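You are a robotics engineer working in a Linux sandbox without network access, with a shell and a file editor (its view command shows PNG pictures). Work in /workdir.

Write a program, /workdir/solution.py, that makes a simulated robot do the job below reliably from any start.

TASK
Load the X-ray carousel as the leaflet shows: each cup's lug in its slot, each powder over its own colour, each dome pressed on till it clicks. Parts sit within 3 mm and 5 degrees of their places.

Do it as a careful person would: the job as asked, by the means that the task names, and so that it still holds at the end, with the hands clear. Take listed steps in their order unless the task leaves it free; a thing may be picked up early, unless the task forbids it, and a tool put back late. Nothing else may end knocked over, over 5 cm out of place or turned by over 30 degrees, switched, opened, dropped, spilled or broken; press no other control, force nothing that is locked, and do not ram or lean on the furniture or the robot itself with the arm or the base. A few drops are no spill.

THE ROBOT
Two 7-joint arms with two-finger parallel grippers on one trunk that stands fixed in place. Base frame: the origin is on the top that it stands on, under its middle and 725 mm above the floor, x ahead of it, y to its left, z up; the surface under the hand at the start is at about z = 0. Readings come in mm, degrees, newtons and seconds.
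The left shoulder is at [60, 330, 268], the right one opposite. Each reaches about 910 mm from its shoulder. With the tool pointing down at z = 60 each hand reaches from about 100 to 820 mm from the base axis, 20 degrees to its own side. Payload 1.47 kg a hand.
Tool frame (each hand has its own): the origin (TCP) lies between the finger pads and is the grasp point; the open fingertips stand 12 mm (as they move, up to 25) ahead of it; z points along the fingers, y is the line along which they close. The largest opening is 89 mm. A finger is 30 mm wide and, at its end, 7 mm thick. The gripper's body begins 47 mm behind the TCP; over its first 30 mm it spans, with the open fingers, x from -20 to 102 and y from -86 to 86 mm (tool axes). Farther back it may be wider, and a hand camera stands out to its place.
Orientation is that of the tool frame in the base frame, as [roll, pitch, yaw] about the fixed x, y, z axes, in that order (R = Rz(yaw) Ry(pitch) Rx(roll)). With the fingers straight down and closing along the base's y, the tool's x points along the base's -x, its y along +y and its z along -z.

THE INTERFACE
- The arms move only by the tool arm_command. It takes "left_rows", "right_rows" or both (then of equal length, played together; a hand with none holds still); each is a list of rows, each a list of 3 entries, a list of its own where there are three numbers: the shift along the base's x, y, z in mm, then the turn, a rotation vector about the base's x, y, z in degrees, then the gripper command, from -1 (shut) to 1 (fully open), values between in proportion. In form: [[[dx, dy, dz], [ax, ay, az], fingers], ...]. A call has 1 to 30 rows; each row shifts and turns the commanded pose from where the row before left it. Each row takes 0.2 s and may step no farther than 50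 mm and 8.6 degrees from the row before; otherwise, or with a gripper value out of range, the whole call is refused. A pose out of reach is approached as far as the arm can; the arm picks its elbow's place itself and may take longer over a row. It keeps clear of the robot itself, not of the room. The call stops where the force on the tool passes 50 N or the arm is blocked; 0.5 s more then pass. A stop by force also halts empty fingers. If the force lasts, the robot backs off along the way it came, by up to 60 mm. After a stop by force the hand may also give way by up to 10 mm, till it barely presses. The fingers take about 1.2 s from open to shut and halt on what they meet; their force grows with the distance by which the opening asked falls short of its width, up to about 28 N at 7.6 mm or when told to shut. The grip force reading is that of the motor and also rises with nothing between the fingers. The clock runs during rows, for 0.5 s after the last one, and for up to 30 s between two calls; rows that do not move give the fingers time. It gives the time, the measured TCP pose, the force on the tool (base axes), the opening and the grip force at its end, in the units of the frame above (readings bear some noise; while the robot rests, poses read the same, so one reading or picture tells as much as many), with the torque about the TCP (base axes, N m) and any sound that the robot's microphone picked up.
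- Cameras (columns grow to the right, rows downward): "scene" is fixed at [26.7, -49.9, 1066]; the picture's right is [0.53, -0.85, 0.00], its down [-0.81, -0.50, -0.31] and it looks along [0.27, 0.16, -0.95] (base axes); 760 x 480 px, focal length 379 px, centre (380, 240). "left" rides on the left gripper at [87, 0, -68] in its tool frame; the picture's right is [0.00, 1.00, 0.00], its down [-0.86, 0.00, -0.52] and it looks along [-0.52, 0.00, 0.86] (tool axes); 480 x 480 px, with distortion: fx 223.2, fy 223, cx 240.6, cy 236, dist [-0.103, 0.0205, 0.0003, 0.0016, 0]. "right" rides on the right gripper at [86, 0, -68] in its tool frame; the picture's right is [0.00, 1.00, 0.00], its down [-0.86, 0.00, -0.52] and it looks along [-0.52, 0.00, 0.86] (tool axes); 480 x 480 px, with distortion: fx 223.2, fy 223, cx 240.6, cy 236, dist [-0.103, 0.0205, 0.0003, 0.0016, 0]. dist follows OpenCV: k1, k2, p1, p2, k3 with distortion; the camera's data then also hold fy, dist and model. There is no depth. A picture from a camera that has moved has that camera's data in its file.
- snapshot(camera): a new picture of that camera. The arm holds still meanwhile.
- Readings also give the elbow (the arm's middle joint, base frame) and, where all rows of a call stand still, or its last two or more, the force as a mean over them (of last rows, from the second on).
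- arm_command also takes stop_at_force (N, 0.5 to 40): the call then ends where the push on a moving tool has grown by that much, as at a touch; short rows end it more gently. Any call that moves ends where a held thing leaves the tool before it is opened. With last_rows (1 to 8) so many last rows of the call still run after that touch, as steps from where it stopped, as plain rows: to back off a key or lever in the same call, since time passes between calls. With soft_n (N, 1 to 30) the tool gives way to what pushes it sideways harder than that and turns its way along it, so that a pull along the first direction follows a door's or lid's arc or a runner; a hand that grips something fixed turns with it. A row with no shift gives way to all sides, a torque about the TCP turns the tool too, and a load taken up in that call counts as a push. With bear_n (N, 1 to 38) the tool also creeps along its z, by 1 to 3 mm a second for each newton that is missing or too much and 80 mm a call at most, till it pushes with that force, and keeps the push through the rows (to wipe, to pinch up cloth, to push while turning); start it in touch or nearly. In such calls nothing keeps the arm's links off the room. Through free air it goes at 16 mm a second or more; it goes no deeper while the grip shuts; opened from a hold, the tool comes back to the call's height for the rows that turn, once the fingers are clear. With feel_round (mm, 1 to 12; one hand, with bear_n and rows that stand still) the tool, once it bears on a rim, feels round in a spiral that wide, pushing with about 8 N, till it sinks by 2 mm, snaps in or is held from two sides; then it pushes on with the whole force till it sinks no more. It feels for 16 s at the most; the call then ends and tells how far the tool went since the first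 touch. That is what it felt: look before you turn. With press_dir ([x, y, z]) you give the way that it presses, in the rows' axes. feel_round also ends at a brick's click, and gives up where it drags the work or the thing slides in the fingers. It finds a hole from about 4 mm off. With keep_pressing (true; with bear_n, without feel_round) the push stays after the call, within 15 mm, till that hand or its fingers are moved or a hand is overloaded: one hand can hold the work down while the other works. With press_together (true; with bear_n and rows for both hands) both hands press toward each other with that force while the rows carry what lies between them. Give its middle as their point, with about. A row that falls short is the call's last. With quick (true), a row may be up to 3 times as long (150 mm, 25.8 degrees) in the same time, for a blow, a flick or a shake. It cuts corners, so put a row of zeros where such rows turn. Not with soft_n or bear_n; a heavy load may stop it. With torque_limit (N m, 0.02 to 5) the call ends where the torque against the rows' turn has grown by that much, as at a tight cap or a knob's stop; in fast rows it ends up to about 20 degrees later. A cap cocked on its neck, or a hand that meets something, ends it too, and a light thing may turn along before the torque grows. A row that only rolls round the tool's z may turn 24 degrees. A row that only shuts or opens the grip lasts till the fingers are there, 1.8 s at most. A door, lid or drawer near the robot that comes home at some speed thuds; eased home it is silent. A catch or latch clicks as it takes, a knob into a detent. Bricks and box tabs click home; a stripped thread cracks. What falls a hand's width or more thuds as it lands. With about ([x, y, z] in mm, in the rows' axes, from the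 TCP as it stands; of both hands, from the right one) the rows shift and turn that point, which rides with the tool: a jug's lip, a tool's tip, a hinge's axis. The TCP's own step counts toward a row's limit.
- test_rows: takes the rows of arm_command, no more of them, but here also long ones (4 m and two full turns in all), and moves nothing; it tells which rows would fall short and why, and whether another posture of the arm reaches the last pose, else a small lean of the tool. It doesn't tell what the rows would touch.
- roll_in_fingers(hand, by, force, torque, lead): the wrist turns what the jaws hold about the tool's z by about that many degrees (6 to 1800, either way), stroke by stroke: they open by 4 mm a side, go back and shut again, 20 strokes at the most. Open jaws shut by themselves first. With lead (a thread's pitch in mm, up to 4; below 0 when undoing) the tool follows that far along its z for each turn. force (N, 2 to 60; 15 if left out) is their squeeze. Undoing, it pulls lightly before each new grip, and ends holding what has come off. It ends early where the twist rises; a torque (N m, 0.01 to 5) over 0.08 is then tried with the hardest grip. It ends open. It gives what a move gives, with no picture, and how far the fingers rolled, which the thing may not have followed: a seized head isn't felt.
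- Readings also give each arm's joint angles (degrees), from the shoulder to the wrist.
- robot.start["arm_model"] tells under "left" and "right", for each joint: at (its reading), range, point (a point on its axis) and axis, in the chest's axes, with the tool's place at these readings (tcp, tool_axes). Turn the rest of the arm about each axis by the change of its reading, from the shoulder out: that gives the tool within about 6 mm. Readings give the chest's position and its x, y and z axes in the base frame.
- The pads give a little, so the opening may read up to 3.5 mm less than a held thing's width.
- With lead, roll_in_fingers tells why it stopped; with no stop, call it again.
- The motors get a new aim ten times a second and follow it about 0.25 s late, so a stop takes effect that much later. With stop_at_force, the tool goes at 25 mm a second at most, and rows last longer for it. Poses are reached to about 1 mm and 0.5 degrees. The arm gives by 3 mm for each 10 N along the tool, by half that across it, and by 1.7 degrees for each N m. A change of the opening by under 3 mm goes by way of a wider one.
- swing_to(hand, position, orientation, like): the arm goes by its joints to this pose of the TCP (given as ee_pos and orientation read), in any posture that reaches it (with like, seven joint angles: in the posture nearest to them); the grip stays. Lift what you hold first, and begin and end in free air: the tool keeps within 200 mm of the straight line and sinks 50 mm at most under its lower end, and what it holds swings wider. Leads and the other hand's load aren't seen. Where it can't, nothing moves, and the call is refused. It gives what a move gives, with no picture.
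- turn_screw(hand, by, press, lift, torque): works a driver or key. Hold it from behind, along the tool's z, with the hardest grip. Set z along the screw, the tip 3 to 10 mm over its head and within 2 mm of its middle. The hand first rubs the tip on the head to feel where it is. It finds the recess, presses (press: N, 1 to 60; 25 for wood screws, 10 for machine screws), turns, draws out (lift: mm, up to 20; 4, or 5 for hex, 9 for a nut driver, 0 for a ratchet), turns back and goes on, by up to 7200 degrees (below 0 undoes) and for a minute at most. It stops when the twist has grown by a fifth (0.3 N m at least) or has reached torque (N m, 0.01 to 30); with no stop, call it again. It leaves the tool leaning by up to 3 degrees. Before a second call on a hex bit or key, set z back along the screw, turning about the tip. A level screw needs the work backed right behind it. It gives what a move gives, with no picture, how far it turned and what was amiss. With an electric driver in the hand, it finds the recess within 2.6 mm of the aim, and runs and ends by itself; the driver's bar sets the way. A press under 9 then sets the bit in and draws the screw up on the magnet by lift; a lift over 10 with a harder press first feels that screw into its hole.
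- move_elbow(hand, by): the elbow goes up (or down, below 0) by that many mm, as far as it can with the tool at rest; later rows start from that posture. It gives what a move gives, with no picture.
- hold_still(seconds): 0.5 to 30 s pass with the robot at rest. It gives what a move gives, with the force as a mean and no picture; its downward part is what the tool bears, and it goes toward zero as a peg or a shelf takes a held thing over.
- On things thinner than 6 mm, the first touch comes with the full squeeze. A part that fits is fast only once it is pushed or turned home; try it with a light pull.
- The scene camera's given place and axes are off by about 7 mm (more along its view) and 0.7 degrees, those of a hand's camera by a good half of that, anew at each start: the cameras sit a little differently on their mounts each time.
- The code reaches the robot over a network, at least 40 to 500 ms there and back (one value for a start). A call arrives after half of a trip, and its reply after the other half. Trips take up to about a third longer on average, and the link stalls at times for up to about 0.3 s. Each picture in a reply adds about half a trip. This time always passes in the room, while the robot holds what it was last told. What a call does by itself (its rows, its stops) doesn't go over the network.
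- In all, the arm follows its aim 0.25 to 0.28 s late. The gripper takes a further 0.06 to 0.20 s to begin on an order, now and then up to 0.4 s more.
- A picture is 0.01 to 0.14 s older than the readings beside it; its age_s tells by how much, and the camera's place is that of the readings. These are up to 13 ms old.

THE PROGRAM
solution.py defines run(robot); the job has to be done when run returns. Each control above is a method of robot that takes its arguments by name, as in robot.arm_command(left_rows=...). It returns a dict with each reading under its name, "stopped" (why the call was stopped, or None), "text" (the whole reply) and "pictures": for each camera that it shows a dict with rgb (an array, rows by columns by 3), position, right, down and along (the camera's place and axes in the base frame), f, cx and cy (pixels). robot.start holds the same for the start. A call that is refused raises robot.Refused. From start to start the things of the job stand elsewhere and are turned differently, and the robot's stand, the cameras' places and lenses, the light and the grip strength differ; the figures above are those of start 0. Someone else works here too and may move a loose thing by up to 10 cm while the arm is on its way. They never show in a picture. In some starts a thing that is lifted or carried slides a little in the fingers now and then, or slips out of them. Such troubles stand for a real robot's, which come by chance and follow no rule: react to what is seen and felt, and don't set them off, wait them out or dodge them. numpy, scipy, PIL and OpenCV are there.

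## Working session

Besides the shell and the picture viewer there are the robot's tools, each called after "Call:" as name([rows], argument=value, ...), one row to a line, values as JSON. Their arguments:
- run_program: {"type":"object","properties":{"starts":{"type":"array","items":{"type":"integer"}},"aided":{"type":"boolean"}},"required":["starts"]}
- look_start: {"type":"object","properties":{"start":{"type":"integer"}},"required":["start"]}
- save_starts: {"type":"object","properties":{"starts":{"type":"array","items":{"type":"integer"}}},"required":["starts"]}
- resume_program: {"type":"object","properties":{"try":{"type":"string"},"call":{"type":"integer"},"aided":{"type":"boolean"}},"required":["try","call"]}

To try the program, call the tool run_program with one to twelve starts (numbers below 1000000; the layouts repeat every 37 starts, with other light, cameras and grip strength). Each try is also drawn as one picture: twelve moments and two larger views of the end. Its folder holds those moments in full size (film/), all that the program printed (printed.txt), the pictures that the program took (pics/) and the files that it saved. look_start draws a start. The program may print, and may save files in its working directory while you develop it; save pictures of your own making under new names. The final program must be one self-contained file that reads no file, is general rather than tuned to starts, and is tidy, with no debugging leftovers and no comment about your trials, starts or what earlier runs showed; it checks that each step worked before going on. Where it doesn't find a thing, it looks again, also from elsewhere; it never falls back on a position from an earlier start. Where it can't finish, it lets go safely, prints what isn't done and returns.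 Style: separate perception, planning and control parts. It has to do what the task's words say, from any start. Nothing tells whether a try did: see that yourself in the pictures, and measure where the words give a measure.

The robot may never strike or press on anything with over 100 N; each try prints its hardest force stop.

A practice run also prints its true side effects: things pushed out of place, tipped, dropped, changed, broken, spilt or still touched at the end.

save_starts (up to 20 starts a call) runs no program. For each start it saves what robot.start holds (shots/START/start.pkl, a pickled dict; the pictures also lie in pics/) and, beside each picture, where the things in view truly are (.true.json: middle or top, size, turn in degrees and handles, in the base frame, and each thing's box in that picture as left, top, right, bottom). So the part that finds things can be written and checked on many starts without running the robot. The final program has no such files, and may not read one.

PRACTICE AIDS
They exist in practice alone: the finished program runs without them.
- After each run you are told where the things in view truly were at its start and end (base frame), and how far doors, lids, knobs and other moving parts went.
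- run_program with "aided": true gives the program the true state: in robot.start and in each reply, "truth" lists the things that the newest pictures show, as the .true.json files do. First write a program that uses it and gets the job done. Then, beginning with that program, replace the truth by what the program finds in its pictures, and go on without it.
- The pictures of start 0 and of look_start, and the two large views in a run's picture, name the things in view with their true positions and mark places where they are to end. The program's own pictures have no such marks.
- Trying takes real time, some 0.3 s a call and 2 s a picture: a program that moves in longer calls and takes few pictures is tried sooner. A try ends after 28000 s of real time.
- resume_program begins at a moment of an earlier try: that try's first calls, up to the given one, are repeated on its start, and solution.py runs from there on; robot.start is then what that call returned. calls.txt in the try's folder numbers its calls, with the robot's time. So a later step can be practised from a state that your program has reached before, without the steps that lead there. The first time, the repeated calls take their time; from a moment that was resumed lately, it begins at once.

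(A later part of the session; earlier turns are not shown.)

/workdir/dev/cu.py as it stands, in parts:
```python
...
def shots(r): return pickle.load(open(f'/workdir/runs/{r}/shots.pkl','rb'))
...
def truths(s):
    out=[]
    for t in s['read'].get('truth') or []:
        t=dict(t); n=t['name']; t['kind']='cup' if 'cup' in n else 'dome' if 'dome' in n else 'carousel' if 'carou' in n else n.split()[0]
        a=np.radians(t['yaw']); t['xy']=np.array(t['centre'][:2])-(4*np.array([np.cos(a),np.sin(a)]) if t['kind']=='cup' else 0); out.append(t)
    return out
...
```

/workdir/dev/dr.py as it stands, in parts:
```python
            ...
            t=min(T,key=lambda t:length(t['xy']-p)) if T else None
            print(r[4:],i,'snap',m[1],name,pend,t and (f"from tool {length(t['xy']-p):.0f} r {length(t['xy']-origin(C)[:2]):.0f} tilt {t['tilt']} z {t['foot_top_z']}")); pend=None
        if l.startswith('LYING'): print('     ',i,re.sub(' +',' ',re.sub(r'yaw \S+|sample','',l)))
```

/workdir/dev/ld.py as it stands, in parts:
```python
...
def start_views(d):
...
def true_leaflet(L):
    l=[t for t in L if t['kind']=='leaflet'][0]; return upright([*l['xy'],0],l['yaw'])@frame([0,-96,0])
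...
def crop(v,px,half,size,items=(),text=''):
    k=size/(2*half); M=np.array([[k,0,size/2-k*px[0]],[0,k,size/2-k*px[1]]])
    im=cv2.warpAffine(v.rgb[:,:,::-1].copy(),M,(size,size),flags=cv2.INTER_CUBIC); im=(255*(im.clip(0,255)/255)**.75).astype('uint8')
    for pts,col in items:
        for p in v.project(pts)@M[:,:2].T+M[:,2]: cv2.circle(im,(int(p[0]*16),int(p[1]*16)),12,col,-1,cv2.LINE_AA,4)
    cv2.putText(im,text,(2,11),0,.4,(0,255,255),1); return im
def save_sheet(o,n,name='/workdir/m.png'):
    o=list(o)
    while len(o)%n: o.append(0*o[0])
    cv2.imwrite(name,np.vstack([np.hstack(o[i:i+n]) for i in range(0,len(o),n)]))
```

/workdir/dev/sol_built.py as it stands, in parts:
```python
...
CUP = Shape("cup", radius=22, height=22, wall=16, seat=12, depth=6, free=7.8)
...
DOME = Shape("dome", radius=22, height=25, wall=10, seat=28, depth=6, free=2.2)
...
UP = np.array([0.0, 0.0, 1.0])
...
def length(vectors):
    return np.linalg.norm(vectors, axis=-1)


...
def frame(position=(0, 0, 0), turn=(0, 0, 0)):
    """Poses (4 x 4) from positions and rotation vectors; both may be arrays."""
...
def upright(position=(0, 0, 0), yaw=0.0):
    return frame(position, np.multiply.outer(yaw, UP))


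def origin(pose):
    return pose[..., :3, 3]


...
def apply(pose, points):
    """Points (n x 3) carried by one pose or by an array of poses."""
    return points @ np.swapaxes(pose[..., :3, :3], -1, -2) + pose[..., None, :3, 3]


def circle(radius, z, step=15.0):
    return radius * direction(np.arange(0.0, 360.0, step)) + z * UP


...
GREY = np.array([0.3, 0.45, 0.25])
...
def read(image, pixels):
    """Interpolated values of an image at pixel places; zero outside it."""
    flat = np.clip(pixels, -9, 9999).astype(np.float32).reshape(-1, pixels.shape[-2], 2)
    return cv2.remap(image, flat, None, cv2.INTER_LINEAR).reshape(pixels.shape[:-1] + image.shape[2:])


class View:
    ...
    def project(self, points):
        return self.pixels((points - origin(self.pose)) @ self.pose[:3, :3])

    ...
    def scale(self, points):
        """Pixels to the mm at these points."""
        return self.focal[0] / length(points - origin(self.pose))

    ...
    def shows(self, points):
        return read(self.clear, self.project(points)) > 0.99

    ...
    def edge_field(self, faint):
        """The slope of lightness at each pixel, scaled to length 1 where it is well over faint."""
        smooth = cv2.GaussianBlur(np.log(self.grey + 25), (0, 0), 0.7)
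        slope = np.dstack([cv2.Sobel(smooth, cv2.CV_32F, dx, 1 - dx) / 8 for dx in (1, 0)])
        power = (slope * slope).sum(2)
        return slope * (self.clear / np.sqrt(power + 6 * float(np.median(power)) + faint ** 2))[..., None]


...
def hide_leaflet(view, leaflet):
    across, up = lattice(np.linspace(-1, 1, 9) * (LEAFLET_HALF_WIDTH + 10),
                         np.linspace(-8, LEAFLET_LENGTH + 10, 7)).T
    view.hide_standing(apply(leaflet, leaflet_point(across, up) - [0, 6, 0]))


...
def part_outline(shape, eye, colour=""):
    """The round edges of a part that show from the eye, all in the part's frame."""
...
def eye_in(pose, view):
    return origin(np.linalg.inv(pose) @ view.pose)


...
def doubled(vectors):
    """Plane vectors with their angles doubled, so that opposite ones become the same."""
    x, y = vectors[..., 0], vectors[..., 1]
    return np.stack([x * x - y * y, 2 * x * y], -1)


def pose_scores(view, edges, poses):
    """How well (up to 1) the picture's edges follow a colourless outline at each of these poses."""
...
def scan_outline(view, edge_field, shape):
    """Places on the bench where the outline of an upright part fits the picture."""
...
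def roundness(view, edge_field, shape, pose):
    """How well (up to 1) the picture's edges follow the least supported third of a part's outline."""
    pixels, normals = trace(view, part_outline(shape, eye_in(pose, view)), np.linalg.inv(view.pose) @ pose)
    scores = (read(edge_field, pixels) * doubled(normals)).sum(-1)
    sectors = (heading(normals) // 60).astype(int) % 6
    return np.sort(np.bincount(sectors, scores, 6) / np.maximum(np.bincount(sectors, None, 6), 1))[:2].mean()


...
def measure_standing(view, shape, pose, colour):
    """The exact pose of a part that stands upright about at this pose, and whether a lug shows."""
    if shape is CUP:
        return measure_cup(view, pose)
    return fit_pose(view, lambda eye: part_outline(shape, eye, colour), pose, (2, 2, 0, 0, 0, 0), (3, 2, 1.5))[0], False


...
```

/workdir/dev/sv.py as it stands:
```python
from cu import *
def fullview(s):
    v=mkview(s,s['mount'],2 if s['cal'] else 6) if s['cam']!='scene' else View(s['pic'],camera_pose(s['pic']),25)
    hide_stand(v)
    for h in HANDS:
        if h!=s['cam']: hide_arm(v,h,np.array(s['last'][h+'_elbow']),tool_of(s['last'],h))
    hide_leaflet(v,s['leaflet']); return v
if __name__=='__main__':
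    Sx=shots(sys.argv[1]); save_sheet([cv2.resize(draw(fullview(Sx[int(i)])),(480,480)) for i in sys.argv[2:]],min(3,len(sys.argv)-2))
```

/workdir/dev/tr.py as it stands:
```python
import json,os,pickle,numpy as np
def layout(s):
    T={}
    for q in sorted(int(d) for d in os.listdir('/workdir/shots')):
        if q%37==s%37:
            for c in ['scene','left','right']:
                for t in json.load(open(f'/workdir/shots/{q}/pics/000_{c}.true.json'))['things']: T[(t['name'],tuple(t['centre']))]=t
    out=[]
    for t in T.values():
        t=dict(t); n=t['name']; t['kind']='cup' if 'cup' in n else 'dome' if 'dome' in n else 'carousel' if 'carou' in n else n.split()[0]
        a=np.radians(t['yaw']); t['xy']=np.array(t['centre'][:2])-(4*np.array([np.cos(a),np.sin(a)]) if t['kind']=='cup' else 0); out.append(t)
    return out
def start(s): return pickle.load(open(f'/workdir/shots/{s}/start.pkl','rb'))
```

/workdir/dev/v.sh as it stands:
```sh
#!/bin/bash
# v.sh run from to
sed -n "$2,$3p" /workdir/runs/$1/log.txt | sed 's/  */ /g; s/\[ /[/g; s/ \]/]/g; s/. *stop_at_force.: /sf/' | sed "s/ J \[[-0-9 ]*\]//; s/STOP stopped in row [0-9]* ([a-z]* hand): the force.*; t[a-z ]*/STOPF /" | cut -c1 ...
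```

```bash
cd /workdir && grep -n "SETBACK\|reach_for\|INJECT\|LYING\|survey\|search" runs/014_start21/log.txt | sed 's/  */ /g' | cut -c1-420 | head -70; cat runs/014_start21/printed.txt | head -40
```

```text
1: survey -> [428.8 27.8 0. ] yaw -84.0 tilt 0.0d[203,474]e18s9 d[255,200]e17s9 rp[369,53]e17s6 c[276,291]e17s6L c[358,472]e18s6L d[221,-277]e18s9 d[297,-306]e19s8 gp[225,-359]e20s7 yp[276,-177]e17s6
2:reach_for =========== left cup [276.2 291.1 0. ] yaw -120.8 tilt 0.0 real 12 | d[203,474]e18s9 d[255,200]e17s9 rp[369,53]e17s6 c[276,291]e17s6L c[358,472]e18s6L d[221,-277]e18s9 d[297,-306]e19s8 gp[225,-359]e20s7 yp[276,-177]e17s6
19: reach_for -> green cost 17 [279.7 292.6 0. ] yaw -121.5 tilt 0.0 tool [222.8 -9.7 31.3 -91.8 -0. ] | TRUE sample cup err [-0.5 0.2 0. ] yaw -122.0 tilt 0
22:SETBACK in pick stopped in row 6 (left hand): the force on the tool changed by as much as was asked
27:reach_for =========== left cup [329.4 271. 0. ] yaw -119.1 tilt 0.0 real 48 | d[203,474]e18s9 d[258,205]e1s9 rp[373,61]e13s9 c[362,475]e3s6L d[221,-277]e18s9 d[297,-306]e19s8 gp[225,-359]e20s7 yp[273,-174]e15s6 c[78,147]e14s7L c[177,-138]e14s6L bp[575,427]e5s2 c[329,271]e1s7L
33: reach_for -> green cost 15 [329.5 271.2 0. ] yaw -119.0 tilt 0.0 tool [275.9 -12.3 31.3 -96.7 -0. ] | TRUE sample cup err [-0.4 -0.3 0. ] yaw -119.0 tilt 0
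51:reach_for =========== left cup [ 181.8 -137. 0. ] yaw 154.6 tilt 0.0 real 71 | d[203,474]e18s9 d[259,205]e1s9 rp[373,61]e13s9 c[362,475]e3s6L d[221,-277]e18s9 d[297,-306]e19s8 gp[225,-359]e20s7 yp[273,-174]e15s6 c[76,142]e2s7L c[182,-137]e1s8L bp[575,427]e5s2
56:SETBACK in reach_for a cup is not where it was seen
60:reach_for =========== left cup [ 182.7 -136.7 0. ] yaw 155.1 tilt 0.0 real 80 | d[203,474]e18s9 d[259,205]e1s9 rp[373,61]e13s9 c[362,475]e3s6L d[224,-275]e2s9 d[300,-304]e3s8 gp[228,-358]e3s8 yp[280,-175]e2s6 c[76,142]e2s7L bp[575,427]e5s2 bp[63,-98]e1s9 c[183,-137]e1s7L
65:SETBACK in reach_for a cup is not where it was seen
69:reach_for =========== left cup [ 182.5 -136.6 0. ] yaw 155.1 tilt 0.0 real 89 | d[203,474]e18s9 d[259,205]e1s9 rp[373,61]e13s9 c[362,475]e3s6L d[224,-276]e2s9 d[300,-304]e3s8 gp[228,-358]e3s8 yp[280,-174]e2s6 c[76,142]e2s7L bp[575,427]e5s2 bp[63,-98]e1s9 c[182,-137]e1s7L
74:SETBACK in reach_for a cup is not where it was seen
78:reach_for =========== left cup [ 75.9 141.9 0. ] yaw 177.4 tilt 0.0 real 99 | d[203,474]e18s9 d[259,205]e1s9 rp[373,61]e13s9 c[362,475]e3s6L d[224,-275]e2s9 d[300,-304]e3s8 gp[228,-358]e3s8 yp[280,-174]e2s7 c[76,142]e2s7L bp[575,427]e5s2 bp[63,-98]e1s9 d[182,-136]e1s7
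86: reach_for -> yellow cost 41 [ 75.3 142.5 0. ] yaw 179.4 tilt 0.0 tool [187.8 -85.2 32.7 -55.4 6. ] | TRUE sample cup err [0.3 0.6 0. ] yaw 179.0 tilt 0
127:reach_for =========== left cup [361.9 474.9 0. ] yaw 172.8 tilt 0.0 real 154 | d[203,474]e18s9 d[259,205]e1s9 rp[374,55]e3s9 c[362,475]e3s6L d[224,-275]e2s9 d[300,-304]e3s8 gp[228,-358]e3s8 yp[280,-174]e2s7 bp[575,427]e5s2 bp[63,-98]e1s9 d[182,-136]e1s7
134: reach_for -> blue cost 29 [360.9 476.1 0. ] yaw 173.5 tilt 0.0 tool [334.5 25.9 31.3 137.6 -0. ] | TRUE sample cup err [-0.1 0.5 0. ] yaw 174.0 tilt 0
141:INJECT 0
158:LYING 3 cup [374.3 314.4 23.5] yaw 0.1 tilt 3.6 score 0.13 | TRUE sample cup err [-2.4 4.1 23.5] yaw 115.0 tilt 0
159:reach_for =========== left cup [377.8 308. 0. ] yaw 114.0 tilt 0.0 real 203 | d[203,474]e18s9 d[258,202]e1s9 rp[373,56]e3s9 d[224,-275]e2s9 d[300,-304]e3s8 gp[228,-358]e3s8 yp[280,-174]e2s7 bp[575,427]e5s2 bp[63,-98]e1s9 d[182,-136]e1s7 bp[570,396]e4s5 bp[564,493]e3s2 c[378,308]e1s7L
166: reach_for -> blue cost 19 [376.9 309.7 0. ] yaw 114.0 tilt 0.0 tool [317.5 -3.7 31.3 97.7 -0. ] | TRUE sample cup err [ 0.2 -0.7 0. ] yaw 115.0 tilt 0
190:search 
194: search -> d[207,472]e11s9 d[259,201]e1s9 rp[374,55]e1s9 d[224,-275]e2s9 d[300,-304]e3s8 gp[228,-358]e3s8 yp[280,-174]e2s7 bp[575,427]e5s2 bp[63,-98]e1s9 d[182,-136]e1s7 bp[570,396]e4s5 bp[564,493]e3s2 yp[285,-149]e3s2 c[181,-137]e6s7L d[191,-247]e39s7 d[338,770]e35s2
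195:reach_for =========== left cup [ 180.7 -137.3 0. ] yaw 152.6 tilt 0.0 real 249 | d[207,472]e11s9 d[259,201]e1s9 rp[374,55]e1s9 d[224,-275]e2s9 d[300,-304]e3s8 gp[228,-358]e3s8 yp[280,-174]e2s7 bp[575,427]e5s2 bp[63,-98]e1s9 d[182,-136]e1s7 bp[570,396]e4s5 bp[564,493]e3s2 yp[285,-149]e3s2 c[181,-137]e6s7L d[191,-247]e39s7 d[338,770]e35s2
200:SETBACK in reach_for a cup is not where it was seen
204:reach_for =========== left cup [ 182.8 -136.6 0. ] yaw 154.9 tilt 0.0 real 259 | d[207,472]e11s9 d[259,201]e1s9 rp[374,55]e1s9 d[224,-275]e2s9 d[300,-304]e3s8 gp[228,-358]e3s8 yp[280,-174]e2s7 bp[575,427]e5s2 bp[63,-98]e1s9 bp[570,396]e4s5 bp[564,493]e3s2 d[338,770]e35s2 c[183,-137]e1s6L
209:SETBACK in reach_for a cup is not where it was seen
213:search 
217: search -> d[207,472]e11s9 d[259,201]e1s9 rp[374,55]e1s9 d[191,-247]e39s9 d[300,-304]e3s8 gp[228,-358]e3s8 yp[280,-174]e2s7 bp[575,427]e5s2 bp[63,-98]e1s9 bp[570,396]e4s5 bp[564,493]e3s2 d[338,770]e35s2 d[182,-136]e1s6 c[182,-137]e5s6L
218:reach_for =========== left cup [ 182.1 -137.4 0. ] yaw 153.5 tilt 0.0 real 275 | d[207,472]e11s9 d[259,201]e1s9 rp[374,55]e1s9 d[191,-247]e39s9 d[300,-304]e3s8 gp[228,-358]e3s8 yp[280,-174]e2s7 bp[575,427]e5s2 bp[63,-98]e1s9 bp[570,396]e4s5 bp[564,493]e3s2 d[338,770]e35s2 d[182,-136]e1s6 c[182,-137]e5s6L
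223:SETBACK in reach_for a cup is not where it was seen
227:search 
231: search -> d[207,472]e11s9 d[259,201]e1s9 rp[374,55]e1s9 d[191,-247]e39s9 d[300,-304]e4s9 gp[228,-357]e4s8 yp[235,-132]e38s7 bp[575,427]e5s2 bp[64,-98]e1s9 bp[570,396]e4s5 bp[564,493]e3s2 d[338,770]e35s2 c[183,-136]e2s8L
232:reach_for =========== left cup [ 183.2 -136.2 0. ] yaw 155.6 tilt 0.0 real 291 | d[207,472]e11s9 d[259,201]e1s9 rp[374,55]e1s9 d[191,-247]e39s9 d[300,-304]e4s9 gp[228,-357]e4s8 yp[235,-132]e38s7 bp[575,427]e5s2 bp[64,-98]e1s9 bp[570,396]e4s5 bp[564,493]e3s2 d[338,770]e35s2 c[183,-136]e2s8L
237:SETBACK in reach_for a cup is not where it was seen
241:search 
245: search -> d[207,472]e11s9 d[259,201]e1s9 rp[374,55]e1s9 d[224,-276]e5s9 d[280,-352]e40s9 gp[228,-358]e3s8 yp[280,-174]e2s7 bp[575,427]e5s2 bp[64,-98]e1s9 bp[570,396]e4s5 bp[564,493]e3s2 d[338,770]e35s2 d[182,-137]e1s6 c[183,-137]e5s4L d[191,-247]e39s7
246:reach_for =========== left cup [ 183.1 -136.9 0. ] yaw 155.6 tilt 0.0 real 308 | d[207,472]e11s9 d[259,201]e1s9 rp[374,55]e1s9 d[224,-276]e5s9 d[280,-352]e40s9 gp[228,-358]e3s8 yp[280,-174]e2s7 bp[575,427]e5s2 bp[64,-98]e1s9 bp[570,396]e4s5 bp[564,493]e3s2 d[338,770]e35s2 d[182,-137]e1s6 c[183,-137]e5s4L d[191,-247]e39s7
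251:SETBACK in reach_for a cup is not where it was seen
255:search 
259: search -> d[207,472]e11s9 d[259,201]e1s9 rp[374,55]e1s9 d[223,-275]e4s9 d[299,-304]e5s9 gp[228,-358]e3s8 yp[280,-174]e2s7 bp[575,427]e5s2 bp[63,-98]e2s9 bp[570,396]e4s5 bp[564,493]e3s2 d[338,770]e35s2 d[182,-136]e1s6 d[191,-247]e39s7 rp[354,43]e4s2 c[182,-137]e3s6L
260:reach_for =========== left cup [ 182. -137. 0.] yaw 154.7 tilt 0.0 real 323 | d[207,472]e11s9 d[259,201]e1s9 rp[374,55]e1s9 d[223,-275]e4s9 d[299,-304]e5s9 gp[228,-358]e3s8 yp[280,-174]e2s7 bp[575,427]e5s2 bp[63,-98]e2s9 bp[570,396]e4s5 bp[564,493]e3s2 d[338,770]e35s2 d[182,-136]e1s6 d[191,-247]e39s7 rp[354,43]e4s2 c[182,-137]e3s6L
265:SETBACK in reach_for a cup is not where it was seen
269:search 
273: search -> d[207,472]e11s9 d[259,201]e1s9 rp[374,55]e1s9 d[224,-275]e4s9 d[299,-304]e5s9 gp[228,-358]e3s8 yp[280,-174]e2s7 bp[575,427]e5s2 bp[63,-98]e2s9 bp[570,396]e4s5 bp[564,493]e3s2 d[338,770]e35s2 d[191,-247]e39s7 rp[354,43]e4s2 c[182,-137]e2s7L
274:reach_for =========== left cup [ 181.9 -137.1 0. ] yaw 154.4 tilt 0.0 real 339 | d[207,472]e11s9 d[259,201]e1s9 rp[374,55]e1s9 d[224,-275]e4s9 d[299,-304]e5s9 gp[228,-358]e3s8 yp[280,-174]e2s7 bp[575,427]e5s2 bp[63,-98]e2s9 bp[570,396]e4s5 bp[564,493]e3s2 d[338,770]e35s2 d[191,-247]e39s7 rp[354,43]e4s2 c[182,-137]e2s7L
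279:SETBACK in reach_for a cup is not where it was seen
283:search 
287: search -> d[207,472]e11s9 d[259,201]e1s9 rp[374,55]e1s9 d[224,-275]e4s9 d[299,-304]e5s9 gp[228,-358]e3s8 yp[280,-174]e2s7 bp[575,427]e5s2 bp[63,-98]e1s9 bp[570,396]e4s5 bp[564,493]e3s2 d[338,770]e35s2 d[191,-247]e39s7 rp[354,43]e4s2 d[182,-136]e1s6 c[182,-138]e5s7L
288:reach_for =========== left cup [ 182.2 -137.7 0. ] yaw 153.5 tilt 0.0 real 355 | d[207,472]e11s9 d[259,201]e1s9 rp[374,55]e1s9 d[224,-275]e4s9 d[299,-304]e5s9 gp[228,-358]e3s8 yp[280,-174]e2s7 bp[575,427]e5s2 bp[63,-98]e1s9 bp[570,396]e4s5 bp[564,493]e3s2 d[338,770]e35s2 d[191,-247]e39s7 rp[354,43]e4s2 d[182,-136]e1s6 c[182,-138]e5s7L
293:SETBACK in reach_for a cup is not where it was seen
297:search 
301: search -> d[207,472]e11s9 d[259,201]e1s9 rp[374,55]e1s9 d[224,-275]e4s9 d[300,-304]e3s9 gp[228,-358]e3s8 yp[280,-174]e2s7 bp[575,427]e5s2 bp[63,-98]e2s9 bp[570,396]e4s5 bp[564,493]e3s2 d[339,770]e35s2 d[191,-247]e39s7 rp[354,43]e4s2 d[182,-137]e1s7 c[182,-137]e2s7L
302:reach_for =========== left cup [ 182.5 -137.4 0. ] yaw 153.3 tilt 0.0 real 370 | d[207,472]e11s9 d[259,201]e1s9 rp[374,55]e1s9 d[224,-275]e4s9 d[300,-304]e3s9 gp[228,-358]e3s8 yp[280,-174]e2s7 bp[575,427]e5s2 bp[63,-98]e2s9 bp[570,396]e4s5 bp[564,493]e3s2 d[339,770]e35s2 d[191,-247]e39s7 rp[354,43]e4s2 d[182,-137]e1s7 c[182,-137]e2s7L
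307:SETBACK in reach_for a cup is not where it was seen
311:search 
315: search -> d[207,472]e11s9 d[259,201]e1s9 rp[374,55]e1s9 d[224,-275]e4s9 d[300,-304]e3s9 gp[228,-358]e3s8 yp[280,-174]e2s7 bp[575,427]e5s2 bp[63,-98]e2s9 bp[570,396]e4s5 bp[564,493]e3s2 d[339,770]e35s2 d[191,-247]e39s7 rp[354,43]e4s2 d[182,-136]e1s7 c[182,-137]e2s6L
316:reach_for =========== left cup [ 182.3 -137. 0. ] yaw 154.0 tilt 0.0 real 385 | d[207,472]e11s9 d[259,201]e1s9 rp[374,55]e1s9 d[224,-275]e4s9 d[300,-304]e3s9 gp[228,-358]e3s8 yp[280,-174]e2s7 bp[575,427]e5s2 bp[63,-98]e2s9 bp[570,396]e4s5 bp[564,493]e3s2 d[339,770]e35s2 d[191,-247]e39s7 rp[354,43]e4s2 d[182,-136]e1s7 c[182,-137]e2s6L
321:SETBACK in reach_for a cup is not where it was seen
325:search 
329: search -> d[207,472]e11s9 d[259,201]e1s9 rp[374,55]e1s9 d[224,-275]e4s9 d[300,-304]e3s9 gp[228,-358]e3s8 yp[280,-174]e2s7 bp[575,427]e5s2 bp[63,-98]e2s9 bp[570,396]e4s5 bp[564,493]e3s2 d[339,770]e35s2 d[191,-247]e39s7 rp[354,43]e4s2 d[182,-136]e1s7 c[182,-137]e2s7L
330:reach_for =========== left cup [ 182.3 -137.2 0. ] yaw 154.3 tilt 0.0 real 400 | d[207,472]e11s9 d[259,201]e1s9 rp[374,55]e1s9 d[224,-275]e4s9 d[300,-304]e3s9 gp[228,-358]e3s8 yp[280,-174]e2s7 bp[575,427]e5s2 bp[63,-98]e2s9 bp[570,396]e4s5 bp[564,493]e3s2 d[339,770]e35s2 d[191,-247]e39s7 rp[354,43]e4s2 d[182,-136]e1s7 c[182,-137]e2s7L
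335:SETBACK in reach_for a cup is not where it was seen
339:search 
343: search -> d[207,472]e11s9 d[259,201]e1s9 rp[374,55]e1s9 d[224,-275]e4s9 d[293,-290]e3s9 gp[228,-358]e3s8 yp[280,-174]e2s7 bp[575,427]e5s2 bp[63,-98]e2s9 bp[570,396]e4s5 bp[564,493]e3s2 d[338,770]e35s2 d[191,-247]e39s7 rp[354,43]e4s2 d[182,-136]e1s7 c[182,-137]e3s4L c[123,60]e36s2L
344:reach_for =========== left cup [ 182.3 -137.2 0. ] yaw 154.6 tilt 0.0 real 416 | d[207,472]e11s9 d[259,201]e1s9 rp[374,55]e1s9 d[224,-275]e4s9 d[293,-290]e3s9 gp[228,-358]e3s8 yp[280,-174]e2s7 bp[575,427]e5s2 bp[63,-98]e2s9 bp[570,396]e4s5 bp[564,493]e3s2 d[338,770]e35s2 d[191,-247]e39s7 rp[354,43]e4s2 d[182,-136]e1s7 c[182,-137]e3s4L c[123,60]e36s2L
349:SETBACK in reach_for a cup is not where it was seen
353:reach_for =========== left cup [123.4 59.7 0. ] yaw 110.5 tilt 0.0 real 424 | d[207,472]e11s9 d[259,201]e1s9 rp[374,55]e1s9 d[224,-275]e4s9 d[293,-290]e3s9 gp[228,-358]e3s8 yp[280,-174]e2s7 bp[575,427]e5s2 bp[64,-98]e1s9 bp[570,396]e4s5 bp[564,493]e3s2 d[338,770]e35s2 d[191,-247]e39s7 rp[354,43]e4s2 d[182,-137]e1s7 c[123,60]e36s2L
366:SETBACK in reach_for a cup cannot be measured
370:reach_for =========== left cup [123.4 59.7 0. ] yaw 110.5 tilt 0.0 real 443 | d[207,472]e11s9 d[259,201]e1s9 rp[374,55]e1s9 d[224,-275]e4s9 d[293,-290]e3s9 gp[228,-358]e3s8 yp[280,-174]e2s7 bp[575,427]e5s2 bp[64,-98]e1s9 bp[570,396]e4s5 bp[564,493]e3s2 d[338,770]e35s2 d[191,-247]e39s7 rp[354,43]e4s2 d[182,-137]e1s7 c[123,60]e36s2L
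383:SETBACK in reach_for a cup cannot be measured
Setback: stopped in row 6 (left hand): the force on the tool changed by as much as was asked.
Setback: a cup is not where it was seen.
Setback: a cup is not where it was seen.
Setback: a cup is not where it was seen.
Setback: row 1 steps farther than a row can; nothing moved.
Setback: a cup is not where it was seen.
Setback: a cup is not where it was seen.
Setback: a cup is not where it was seen.
Setback: a cup is not where it was seen.
Setback: a cup is not where it was seen.
Setback: a cup is not where it was seen.
Setback: a cup is not where it was seen.
Setback: a cup is not where it was seen.
Setback: a cup is not where it was seen.
Setback: a cup is not where it was seen.
Setback: a cup is not where it was seen.
Setback: a cup is not where it was seen.
Setback: a cup cannot be measured.
Setback: a cup cannot be measured.
Setback: a cup cannot be measured.
Setback: a cup cannot be measured.
Stopping: not every cup could be put in its place.
Not done: the cup at red, the powder at red, the dome at red, the powder at blue, the dome at blue, the powder at yellow, the dome at yellow, the powder at green, the dome at green.
```

Call:
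look_start(start=21)

```text
t: 0.0
left_ee_pos: [395.2, 241.1, 319.1]
left_orientation: [180.0, 0.0, -180.0]
left_force: [-0.2, 0.2, -0.3]
left_wrist_torque: [0.02, 0.02, -0.02]
left_finger_gap: 88.7
left_grasp_force: 0.1
left_joint angles: [76.1, -40.4, -43.7, 125.2, -26.7, 86.8, -138.4]
left_elbow: [57.7, 492.7, 516.1]
right_ee_pos: [386.8, -62.1, 329.4]
right_orientation: [180.0, 0.0, 180.0]
right_force: [-0.3, -0.2, 0.1]
right_wrist_torque: [-0.02, 0.0, -0.03]
right_finger_gap: 89.0
right_grasp_force: 0.1
right_joint angles: [38.1, -11.0, 1.1, 112.0, 0.2, 79.0, -140.8]
right_elbow: [57.9, -330.8, 566.1]
chest position: [-0.1, 0.1, 268.0]
chest axes: [[1.0, 0.0, 0.0], [0.0, 1.0, 0.0], [0.0, 0.0, 1.0]]
pictures: runs/015_start21/pics/000_scene.png, runs/015_start21/pics/000_right.png, runs/015_start21/pics/000_left.png
```

```bash
cd /workdir && dev/v.sh 014_start21 51 77 220; cat dev/cu.py dev/ld.py
```

```text
reach_for =========== left cup [181.8 -137. 0.] yaw 154.6 tilt 0.0 real 71 | d[203,474]e18s9 d[259,205]e1s9 rp[373,61]e13s9 c[362,475]e3s6L d[221,-277]e18s9 d[297,-306]e19s8 gp[225,-359]e20s7 yp[273,-174]e15s6 c[76,142]e
calibrate left
 calibrate -> [82.5 4.5 -69.6] [225.8 35. 0.] yaw -44.6 tilt 0.0
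 #44 t74.5 arm_c l n10 [180.9 -137.8 111.9] [-179.9 -0.4 -175.5] F [-0.8 0.4 0.] gap 58.5 
 #45 snap 9 left
SETBACK in reach_for a cup is not where it was seen
recover left
 #46 t77.4 arm_c l n2 [180.9 -137.7 111.9] [-179.9 -0.4 -175.4] F [-0.2 0.1 0.2] gap 88.6 
 #47 snap 10 left
reach_for =========== left cup [182.7 -136.7 0.] yaw 155.1 tilt 0.0 real 80 | d[203,474]e18s9 d[259,205]e1s9 rp[373,61]e13s9 c[362,475]e3s6L d[224,-275]e2s9 d[300,-304]e3s8 gp[228,-358]e3s8 yp[280,-175]e2s6 c[76,142]e2s7
calibrate left
 calibrate -> [82.5 4.5 -69.6] [226.4 34.8 0.] yaw -44.6 tilt 0.0
 #49 t81.0 arm_c l n4 [182.7 -136.4 111.8] [179.9 -0.2 175.1] F [0.7 0.3 0.2] gap 57.9 
 #50 snap 11 left
SETBACK in reach_for a cup is not where it was seen
recover left
 #51 t83.9 arm_c l n2 [182.8 -136.4 111.8] [179.9 -0.2 175.2] F [-0.1 0.4 -0.2] gap 88.6 
 #52 snap 12 left
reach_for =========== left cup [182.5 -136.6 0.] yaw 155.1 tilt 0.0 real 89 | d[203,474]e18s9 d[259,205]e1s9 rp[373,61]e13s9 c[362,475]e3s6L d[224,-276]e2s9 d[300,-304]e3s8 gp[228,-358]e3s8 yp[280,-174]e2s6 c[76,142]e2s7
calibrate left
 calibrate -> [82.5 4.5 -69.6] [226.2 35.1 0.] yaw -44.5 tilt 0.0
 #54 t87.5 arm_c l n3 [182.2 -136.9 110.9] [-179.8 0.2 175.2] F [-0.4 -0.3 -0.2] gap 58.0 
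 #55 snap 13 left
SETBACK in reach_for a cup is not where it was seen
recover left
 #56 t90.3 arm_c l n2 [182.2 -136.9 110.8] [-179.8 0.2 175.2] F [0.2 0.6 -0.5] gap 88.8 
 #57 snap 14 left
from ld import *
def shots(r): return pickle.load(open(f'/workdir/runs/{r}/shots.pkl','rb'))
def mount0(s): return np.linalg.inv(tool_of(s['last'],s['cam']))@camera_pose(s['pic'])
def mkview(s,M,margin=2):
    T=tool_of(s['last'],s['cam']); v=View(s['pic'],T@M); hide_gripper(v,T,s['last'][s['cam']+'_finger_gap'],margin); v.tool=T; return v
def truths(s):
    out=[]
    for t in s['read'].get('truth') or []:
        t=dict(t); n=t['name']; t['kind']='cup' if 'cup' in n else 'dome' if 'dome' in n else 'carousel' if 'carou' in n else n.split()[0]
        a=np.radians(t['yaw']); t['xy']=np.array(t['centre'][:2])-(4*np.array([np.cos(a),np.sin(a)]) if t['kind']=='cup' else 0); out.append(t)
    return out
def calib(S,idx):
    M=mount0(S[idx[0]]); vs=[mkview(S[i],M,6) for i in idx]; w=World(); c=find_carousel(vs[0],w); r=calibrate_camera(vs,c,w); return M@r[0],r[1],r[0]
import glob,sys,types,time,pickle
from tr import *
def _load():
    src=''.join(open(f).read() for f in sorted(glob.glob('/workdir/src/[1-8]_*.py')))
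    open('/workdir/dev/sol_built.py','w').write(src)
_load()
from sol_built import *
import sol_built as S
np.set_printoptions(suppress=True,precision=2,linewidth=200)
def tool_of(d,h):
    T=frame(d[h+'_ee_pos']); T[:3,:3]=Rotation.from_euler('xyz',d[h+'_orientation'],degrees=True).as_matrix(); return T
def start_views(d):
    out={}
    for c,p in d['pictures'].items():
        v=View(p,camera_pose(p)); hide_stand(v)
        for h in HANDS:
            if h==c: hide_gripper(v,tool_of(d,h),d[h+'_finger_gap'],5)
            else: hide_arm(v,h,np.array(d[h+'_elbow']),tool_of(d,h))
        out[c]=v
    return out
def true_leaflet(L):
    l=[t for t in L if t['kind']=='leaflet'][0]; return upright([*l['xy'],0],l['yaw'])@frame([0,-96,0])
def true_carousel(L):
    l=[t for t in L if t['kind']=='carousel'][0]; return upright([*l['xy'],0],l['yaw']+45)
def draw(v):
    im=v.rgb[:,:,::-1].clip(0,255).copy(); im[v.clear<.5]=im[v.clear<.5]*.7+[60,0,0]; return im.astype('uint8')

def crop(v,px,half,size,items=(),text=''):
    k=size/(2*half); M=np.array([[k,0,size/2-k*px[0]],[0,k,size/2-k*px[1]]])
    im=cv2.warpAffine(v.rgb[:,:,::-1].copy(),M,(size,size),flags=cv2.INTER_CUBIC); im=(255*(im.clip(0,255)/255)**.75).astype('uint8')
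    for pts,col in items:
        for p in v.project(pts)@M[:,:2].T+M[:,2]: cv2.circle(im,(int(p[0]*16),int(p[1]*16)),12,col,-1,cv2.LINE_AA,4)
    cv2.putText(im,text,(2,11),0,.4,(0,255,255),1); return im
def save_sheet(o,n,name='/workdir/m.png'):
    o=list(o)
    while len(o)%n: o.append(0*o[0])
    cv2.imwrite(name,np.vstack([np.hstack(o[i:i+n]) for i in range(0,len(o),n)]))
```

```bash
cd /workdir/dev && cat > k1.py <<'E'
from sv import *
Sx=shots('014_start21'); o=[]
for i in (8,9,10,11,12,13):
    s=Sx[i]; v=fullview(s); P=upright([182.5,-136.6,0],155)
    def rgb(*circles): return read(v.rgb, v.project(apply(P, np.array([circle(*size) for size in circles])))) + 2
    top = np.median(rgb((4, 15), (9, 15)), (0, 1)); bench = np.median(rgb((22 + 14, 8)), (0, 1))
    l=np.percentile((rgb((21, 10), (21.5, 7), (21.5, 3.5)) @ GREY).min(0), 25) / (bench @ GREY); a=np.log(top / bench) @ [1, 0, -1]
    print(i,top,bench,l,a,l-3*a)
    o.append(crop(v,v.project(origin(P)+10*UP),60,320,text=str(i)))
save_sheet(o,3)
E
python3 k1.py
```

```text
8 [210.38 208.41 206.33] [161.31 161.65 162.46] 0.3828434131058841 0.026514634490013123 0.30329950963584473
9 [136.98 133.59 130.12] [138.15 137.95 139.46] 0.4780784369682657 0.0608351519331336 0.2955729811688649
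10 [137.56 133.86 130.49] [131.7  129.98 130.44] 0.5034402838380427 0.04308342802687548 0.3741899997574163
11 [126.73 123.   119.57] [136.57 136.99 138.04] 0.42126930792838924 0.06888353824615479 0.21461869318992488
12 [125.58 121.83 119.48] [126.61 126.29 126.89] 0.44330780885266413 0.052052976563572884 0.2871488791619455
13 [131.02 127.68 123.46] [143.49 143.48 144.52] 0.3917683118095099 0.06657616049051285 0.19203983033797134
```

View /workdir/m.png

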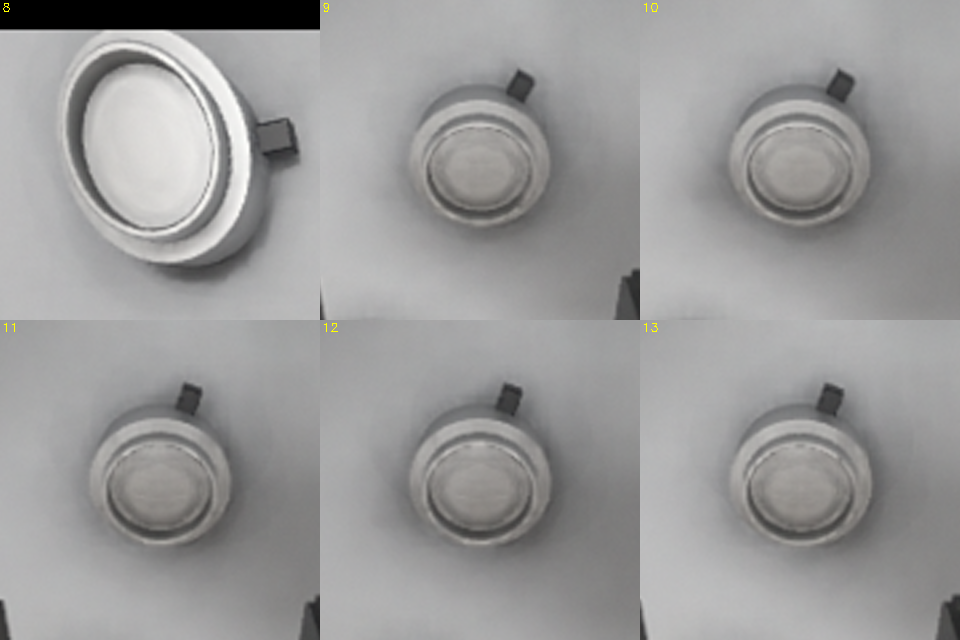

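```bash
cd /workdir/dev && cat t2.py tr.py; ls ../shots | wc -l; for r in ../runs/*; do [ -f $r/shots.pkl ] && du -h $r/shots.pkl; done; df -h /workdir | tail -1
```

```text
from ld import *
import sys
rows=[]
for s in range(int(sys.argv[1]),int(sys.argv[2])):
    d=start(s); vs=start_views(d); L=layout(s)
    P=[t for t in L if t['kind'] in ('cup','dome','red','blue','green','yellow')]
    for c,v in vs.items():
        hide_leaflet(v,true_leaflet(L)); car=find_carousel(v,World())
        if car is None: car=true_carousel(L)
        v.hide(apply(car,cylinder(PLATE_RADIUS+3,0,PLATE_TOP)))
        t0=time.time(); parts=find_parts(v); dt=time.time()-t0
        used=set()
        for p in parts:
            k=p.colour or p.shape.name
            ds=[length(t['xy']-origin(p.pose)[:2]) for t in P]; i=int(np.argmin(ds))
            ok=ds[i]<60 and P[i]['kind']==k
            if ok: used.add(i)
            rows.append(dict(s=s,c=c,k=k,ok=ok,near=P[i]['kind'],d=ds[i],score=p.score,xy=origin(p.pose)[:2],px=v.project(origin(p.pose)+8*UP),lug=(wrap(yaw_of(p.pose)-P[i]['yaw']) if p.lug_seen else None),scale=v.scale(origin(p.pose)),dt=dt))
        for i,t in enumerate(P):
            pos=np.array([*t['xy'],0])
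            sh=v.shows(pos+circle(22 if t['kind'] in('cup','dome') else 15,10)).mean()
            if i not in used and sh>.5: rows.append(dict(s=s,c=c,k=t['kind'],ok=None,shown=sh,xy=t['xy'],px=v.project(pos+8*UP),scale=v.scale(pos)))
pickle.dump(rows,open(f'/tmp/t2_{sys.argv[1]}.pkl','wb'))
import json,os,pickle,numpy as np
def layout(s):
    T={}
    for q in sorted(int(d) for d in os.listdir('/workdir/shots')):
        if q%37==s%37:
            for c in ['scene','left','right']:
                for t in json.load(open(f'/workdir/shots/{q}/pics/000_{c}.true.json'))['things']: T[(t['name'],tuple(t['centre']))]=t
    out=[]
    for t in T.values():
        t=dict(t); n=t['name']; t['kind']='cup' if 'cup' in n else 'dome' if 'dome' in n else 'carousel' if 'carou' in n else n.split()[0]
        a=np.radians(t['yaw']); t['xy']=np.array(t['centre'][:2])-(4*np.array([np.cos(a),np.sin(a)]) if t['kind']=='cup' else 0); out.append(t)
    return out
def start(s): return pickle.load(open(f'/workdir/shots/{s}/start.pkl','rb'))
40
14M	../runs/004_start3/shots.pkl
36M	../runs/005_start3/shots.pkl
20M	../runs/006_start3/shots.pkl
14M	../runs/007_start40/shots.pkl
14M	../runs/007_start77/shots.pkl
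15M	../runs/009_start5/shots.pkl
50M	../runs/010_start13/shots.pkl
42M	../runs/011_start13/shots.pkl
45M	../runs/012_start20/shots.pkl
116M	../runs/012_start3/shots.pkl
90M	../runs/012_start40/shots.pkl
41M	../runs/012_start5/shots.pkl
62M	../runs/014_start13/shots.pkl
185M	../runs/014_start15/shots.pkl
71M	../runs/014_start21/shots.pkl
76M	../runs/014_start3/shots.pkl
80M	../runs/014_start33/shots.pkl
91M	../runs/014_start7/shots.pkl
/dev/vda        252G  3.1G   79G   4% /
```

```bash
cd /workdir/dev && cat > k2.py <<'E'
from sv import *
def feats(v,shape,P):
    def rgb(*circles): return read(v.rgb, v.project(apply(P, np.array([circle(*size) for size in circles])))) + 2
    top = np.median(rgb((4, 15), (9, 15)), (0, 1)); bench = np.median(rgb((22 + 14, 8)), (0, 1))
    ring=(rgb((21, 10), (21.5, 7), (21.5, 3.5)) @ GREY).min(0)
    return [*(np.percentile(ring,[25,50,75,90])/(bench@GREY)), np.log(top / bench) @ [1, 0, -1], np.log(top)@[1,0,-1], top@GREY/(bench@GREY), bench@GREY]
def views():
    if sys.argv[1]=='a':
        for s in range(40):
            d=start(s); L=layout(s)
            for c,v in start_views(d).items():
                hide_leaflet(v,true_leaflet(L)); yield (s,c),v,[t for t in L if t['kind'] in('cup','dome')],25
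    for r in sorted(glob.glob('../runs/01[124]*/shots.pkl'))[slice(0,4) if sys.argv[1]=='a' else slice(4,None)]:
        r=r.split('/')[2]
        for i,s in enumerate(shots(r)[:90]):
            if 'leaflet' in s: yield (r,i),fullview(s),[t for t in truths(s) if t['kind'] in('cup','dome') and t['foot_top_z'][0]<1 and t['tilt']<3],(8 if s['cal'] else 25)
rows=[]
for key,v,T,tol in views():
    if not T: continue
    ef=doubled(v.edge_field(faint=0.008)); G={sh:np.array(scan_outline(v,ef,sh)).reshape(-1,3) for sh in (CUP,DOME)}
    for t in T:
        row=dict(key=key,kind=t['kind'],xy=t['xy'],scale=v.scale(np.array([*t['xy'],0])))
        for sh,g in G.items():
            d=length(g[:,:2]-t['xy']); c=[frame(p) for p in g[d<tol] if v.shows(p+circle(22,sh.wall)).mean()>=.85]
            if c:
                P=max(c,key=lambda P:roundness(v,ef,sh,P))
                if sh is DOME: Q,_=measure_standing(v,sh,P,''); P=max((P,Q),key=lambda P:roundness(v,ef,sh,P))
                row[sh.name]=[roundness(v,ef,sh,P),pose_scores(v,part_outline(sh,eye_in(P,v)),P[None])[0],*feats(v,sh,P)]
        row['im']=crop(v,v.project(np.array([*t['xy'],10])),45*row['scale'],96)
        rows.append(row)
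pickle.dump(rows,open(f'/tmp/k2{sys.argv[1]}.pkl','wb'))
E
(python3 k2.py a & python3 k2.py b; wait) 2>&1 | tail; cat > k3.py <<'E'
from ld import *
import matplotlib; matplotlib.use('Agg')
E
python3 -c "import matplotlib; print(matplotlib.__version__)"; python3 -c "import sklearn"
```

```text
Traceback (most recent call last):
  File "<string>", line 1, in <module>
    import matplotlib; print(matplotlib.__version__)
    ^^^^^^^^^^^^^^^^^
ModuleNotFoundError: No module named 'matplotlib'
Traceback (most recent call last):
  File "<string>", line 1, in <module>
    import sklearn
ModuleNotFoundError: No module named 'sklearn'
```

```bash
cd /workdir/dev && cat > k3.py <<'E'
from ld import *
R=sum((pickle.load(open(f'/tmp/k2{x}.pkl','rb')) for x in 'ab'),[])
names='round signed l25 l50 l75 l90 amber amberabs top bench'.split()
def scat(X,Y,C,xr,yr,t):
    im=np.full((330,330,3),255,'uint8')
    for x,y,c in zip(X,Y,C): cv2.circle(im,(int(np.interp(x,xr,[5,325])),int(np.interp(y,yr,[325,5]))),1,(0,0,255) if c else (255,0,0),-1)
    cv2.rectangle(im,(0,0),(329,329),0); cv2.putText(im,t+f' {xr} {yr}',(3,12),0,.4,0,1); return im
o=[]
for lo,hi in ((0,.7),(.7,9)):
    r=[x for x in R if lo<x['scale']<=hi]
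    for k in ('cup','dome'): print(lo,k,len([x for x in r if x['kind']==k]),[sum(x['kind']==k and h in x for x in r) for h in ('cup','dome')])
    r=[x for x in r if 'dome' in x]; F=np.array([x['dome'] for x in r]); C=np.array([x['kind']=='dome' for x in r])
    for i,n in enumerate(names): print(lo,n,'cup',np.percentile(F[~C,i],[0,1,10,50,90,99,100]),'dome',np.percentile(F[C,i],[0,1,10,50,90,99,100]))
    G=np.array([x.get('cup',[0]*10) for x in r])
    o+=[scat(F[:,2],F[:,6],C,(0,1.2),(-.6,.8),'l25 amber'),scat(F[:,4],F[:,6],C,(0,1.2),(-.6,.8),'l75 amber'),scat(F[:,3],F[:,0]-G[:,0],C,(0,1.2),(-.9,.9),'l50 dround'),scat(F[:,3],F[:,1],C,(0,1.2),(-.5,1),'l50 signed')]
save_sheet(o,4)
E
python3 k3.py
```

```text
0 cup 795 [275, 274]
0 dome 2675 [288, 388]
0 round cup [-0.18 -0.03  0.26  0.48  0.7   0.85  0.9 ] dome [-0.4   0.08  0.45  0.77  0.89  0.94  0.95]
0 signed cup [-0.73 -0.57 -0.29  0.21  0.42  0.52  0.65] dome [-0.1  -0.07  0.61  0.78  0.88  0.92  0.94]
0 l25 cup [0.43 0.47 0.55 0.64 0.85 1.19 1.24] dome [0.09 0.12 0.15 0.2  0.38 0.56 0.68]
0 l50 cup [0.49 0.55 0.62 0.7  0.97 1.3  1.37] dome [0.18 0.24 0.32 0.4  0.49 0.65 0.84]
0 l75 cup [0.58 0.64 0.7  0.81 1.11 1.44 1.57] dome [0.33 0.35 0.39 0.46 0.55 0.88 0.98]
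0 l90 cup [0.62 0.7  0.75 0.87 1.24 1.61 1.67] dome [0.37 0.4  0.45 0.53 0.67 0.93 1.03]
0 amber cup [-0.25 -0.04  0.01  0.03  0.05  0.06  0.09] dome [-0.01  0.02  0.08  0.09  0.12  0.15  0.18]
0 amberabs cup [-0.25 -0.04 -0.    0.03  0.05  0.06  0.08] dome [0.04 0.05 0.08 0.09 0.13 0.16 0.18]
0 top cup [0.58 0.64 0.79 0.93 1.36 1.63 1.73] dome [0.3  0.38 0.45 0.68 0.8  0.89 1.15]
0 bench cup [ 69.98  92.39 114.89 137.48 159.28 193.   195.33] dome [ 83.61 103.9  115.73 139.86 167.82 198.08 209.78]
0.7 cup 530 [251, 264]
0.7 dome 1114 [253, 378]
0.7 round cup [-0.07  0.04  0.31  0.52  0.66  0.79  0.87] dome [0.17 0.27 0.54 0.76 0.9  0.95 0.97]
0.7 signed cup [-0.61 -0.49 -0.24  0.14  0.41  0.46  0.51] dome [-0.06  0.03  0.54  0.74  0.84  0.91  0.91]
0.7 l25 cup [0.27 0.36 0.42 0.55 0.72 1.13 1.91] dome [0.11 0.12 0.13 0.19 0.29 0.51 0.62]
0.7 l50 cup [0.35 0.46 0.55 0.64 0.91 1.34 2.19] dome [0.22 0.27 0.31 0.38 0.45 0.66 0.75]
0.7 l75 cup [0.51 0.58 0.67 0.78 1.09 1.5  2.5 ] dome [0.38 0.38 0.41 0.46 0.53 0.85 1.02]
0.7 l90 cup [0.62 0.67 0.78 0.92 1.27 1.65 2.66] dome [0.4  0.41 0.46 0.52 0.61 0.89 1.14]
0.7 amber cup [-0.17 -0.03  0.    0.03  0.07  0.11  0.27] dome [-0.01  0.04  0.06  0.09  0.11  0.15  0.18]
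0.7 amberabs cup [-0.17 -0.03 -0.    0.03  0.06  0.07  0.1 ] dome [0.04 0.05 0.08 0.1  0.12 0.16 0.18]
0.7 top cup [0.31 0.67 0.82 1.01 1.48 1.85 3.19] dome [0.41 0.42 0.46 0.59 0.76 0.84 0.88]
0.7 bench cup [ 35.72  82.34  96.15 125.82 155.82 168.61 182.97] dome [ 90.4   96.09 112.97 131.26 176.66 207.6  215.44]
```

View /workdir/m.png

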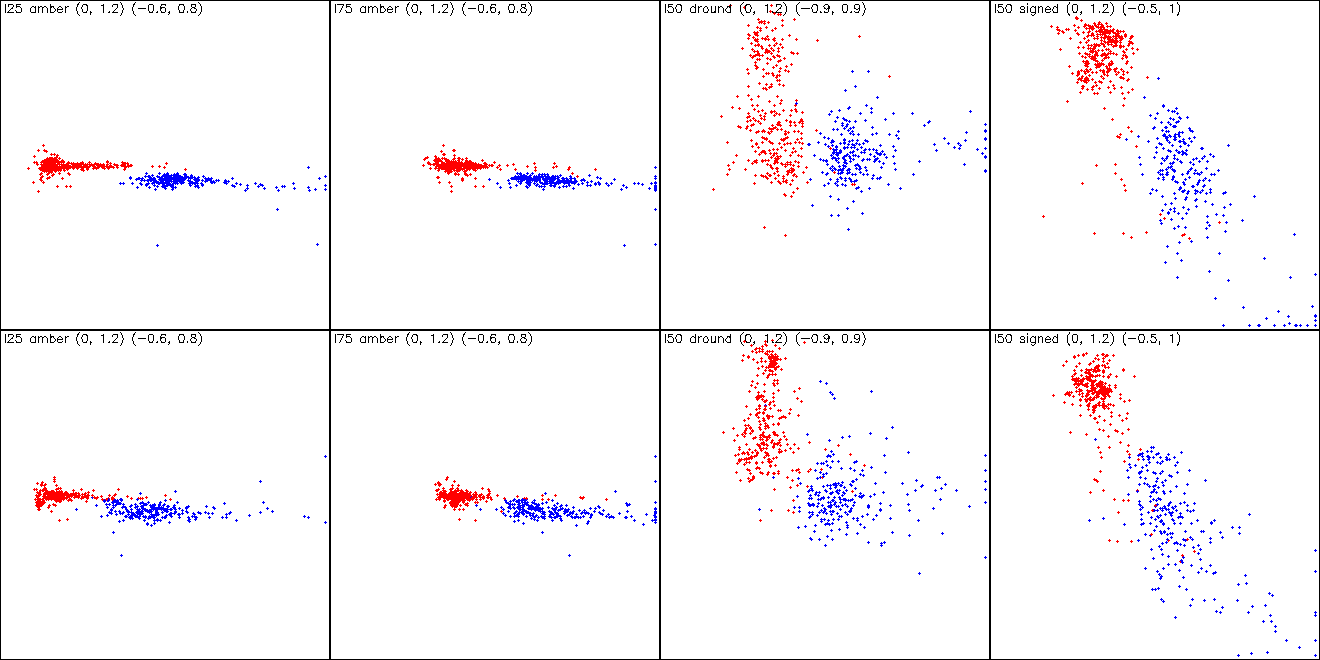

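```bash
cd /workdir/dev && cat > k4.py <<'E'
from ld import *
from scipy.optimize import minimize
R=sum((pickle.load(open(f'/tmp/k2{x}.pkl','rb')) for x in 'ab'),[])
names='round signed l25 l50 l75 l90 amber amberabs top bench'.split()
r=[x for x in R if 'dome' in x and x['dome'][0]>.2]; F=np.array([x['dome'] for x in r]); C=np.array([x['kind']=='dome' for x in r])*2-1
for use in (['l25','amber'],['l50','amber'],['l50','signed'],['l50','signed','amber'],['l50','top'],['l50','top','amber'],['l50','top','amber','signed'],['l75','top','amber','signed'],['top','amber','signed'],['l25','top','amberabs','signed']):
    X=np.c_[F[:,[names.index(n) for n in use]],np.ones(len(F))]; sd=X.std(0)
    w=minimize(lambda w:np.logaddexp(0,-C*(X@w)).sum()+.3*((w*sd)**2).sum(),np.zeros(X.shape[1])).x; m=C*(X@w)
    print(use,w,'err',(m<0).sum(),'marg',(m<2).sum(),'cups wrong',((m<0)&(C<0)).sum())
    if use==['l50','top','amber','signed']:
        o=[]
        for i in np.argsort(m)[:36]:
            im=cv2.resize(r[i]['im'],(140,140)); cv2.putText(im,f"{r[i]['kind']} {m[i]:.1f} s{r[i]['scale']:.1f}",(2,12),0,.4,(0,255,255)); o.append(im)
        save_sheet(o,9)
E
python3 k4.py
```

```text
['l25', 'amber'] [-19.25  77.49   2.96] err 34 marg 75 cups wrong 18
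['l50', 'amber'] [-24.28  68.47   9.06] err 30 marg 69 cups wrong 15
['l50', 'signed'] [-25.17   3.34  12.22] err 30 marg 138 cups wrong 12
['l50', 'signed', 'amber'] [-21.04   1.83  67.44   6.61] err 30 marg 72 cups wrong 15
['l50', 'top'] [-24.22 -13.28  24.03] err 23 marg 128 cups wrong 12
['l50', 'top', 'amber'] [-16.07 -15.    83.34  15.2 ] err 14 marg 54 cups wrong 7
['l50', 'top', 'amber', 'signed'] [-12.88 -15.3   82.72   1.72  13.01] err 16 marg 54 cups wrong 7
['l75', 'top', 'amber', 'signed'] [ -8.47 -16.59  88.71   2.12  11.82] err 20 marg 59 cups wrong 11
['top', 'amber', 'signed'] [-18.74  90.95   4.91   6.75] err 22 marg 76 cups wrong 10
['l25', 'top', 'amberabs', 'signed'] [ -8.43 -10.47 119.99   3.17   2.65] err 9 marg 39 cups wrong 6
```

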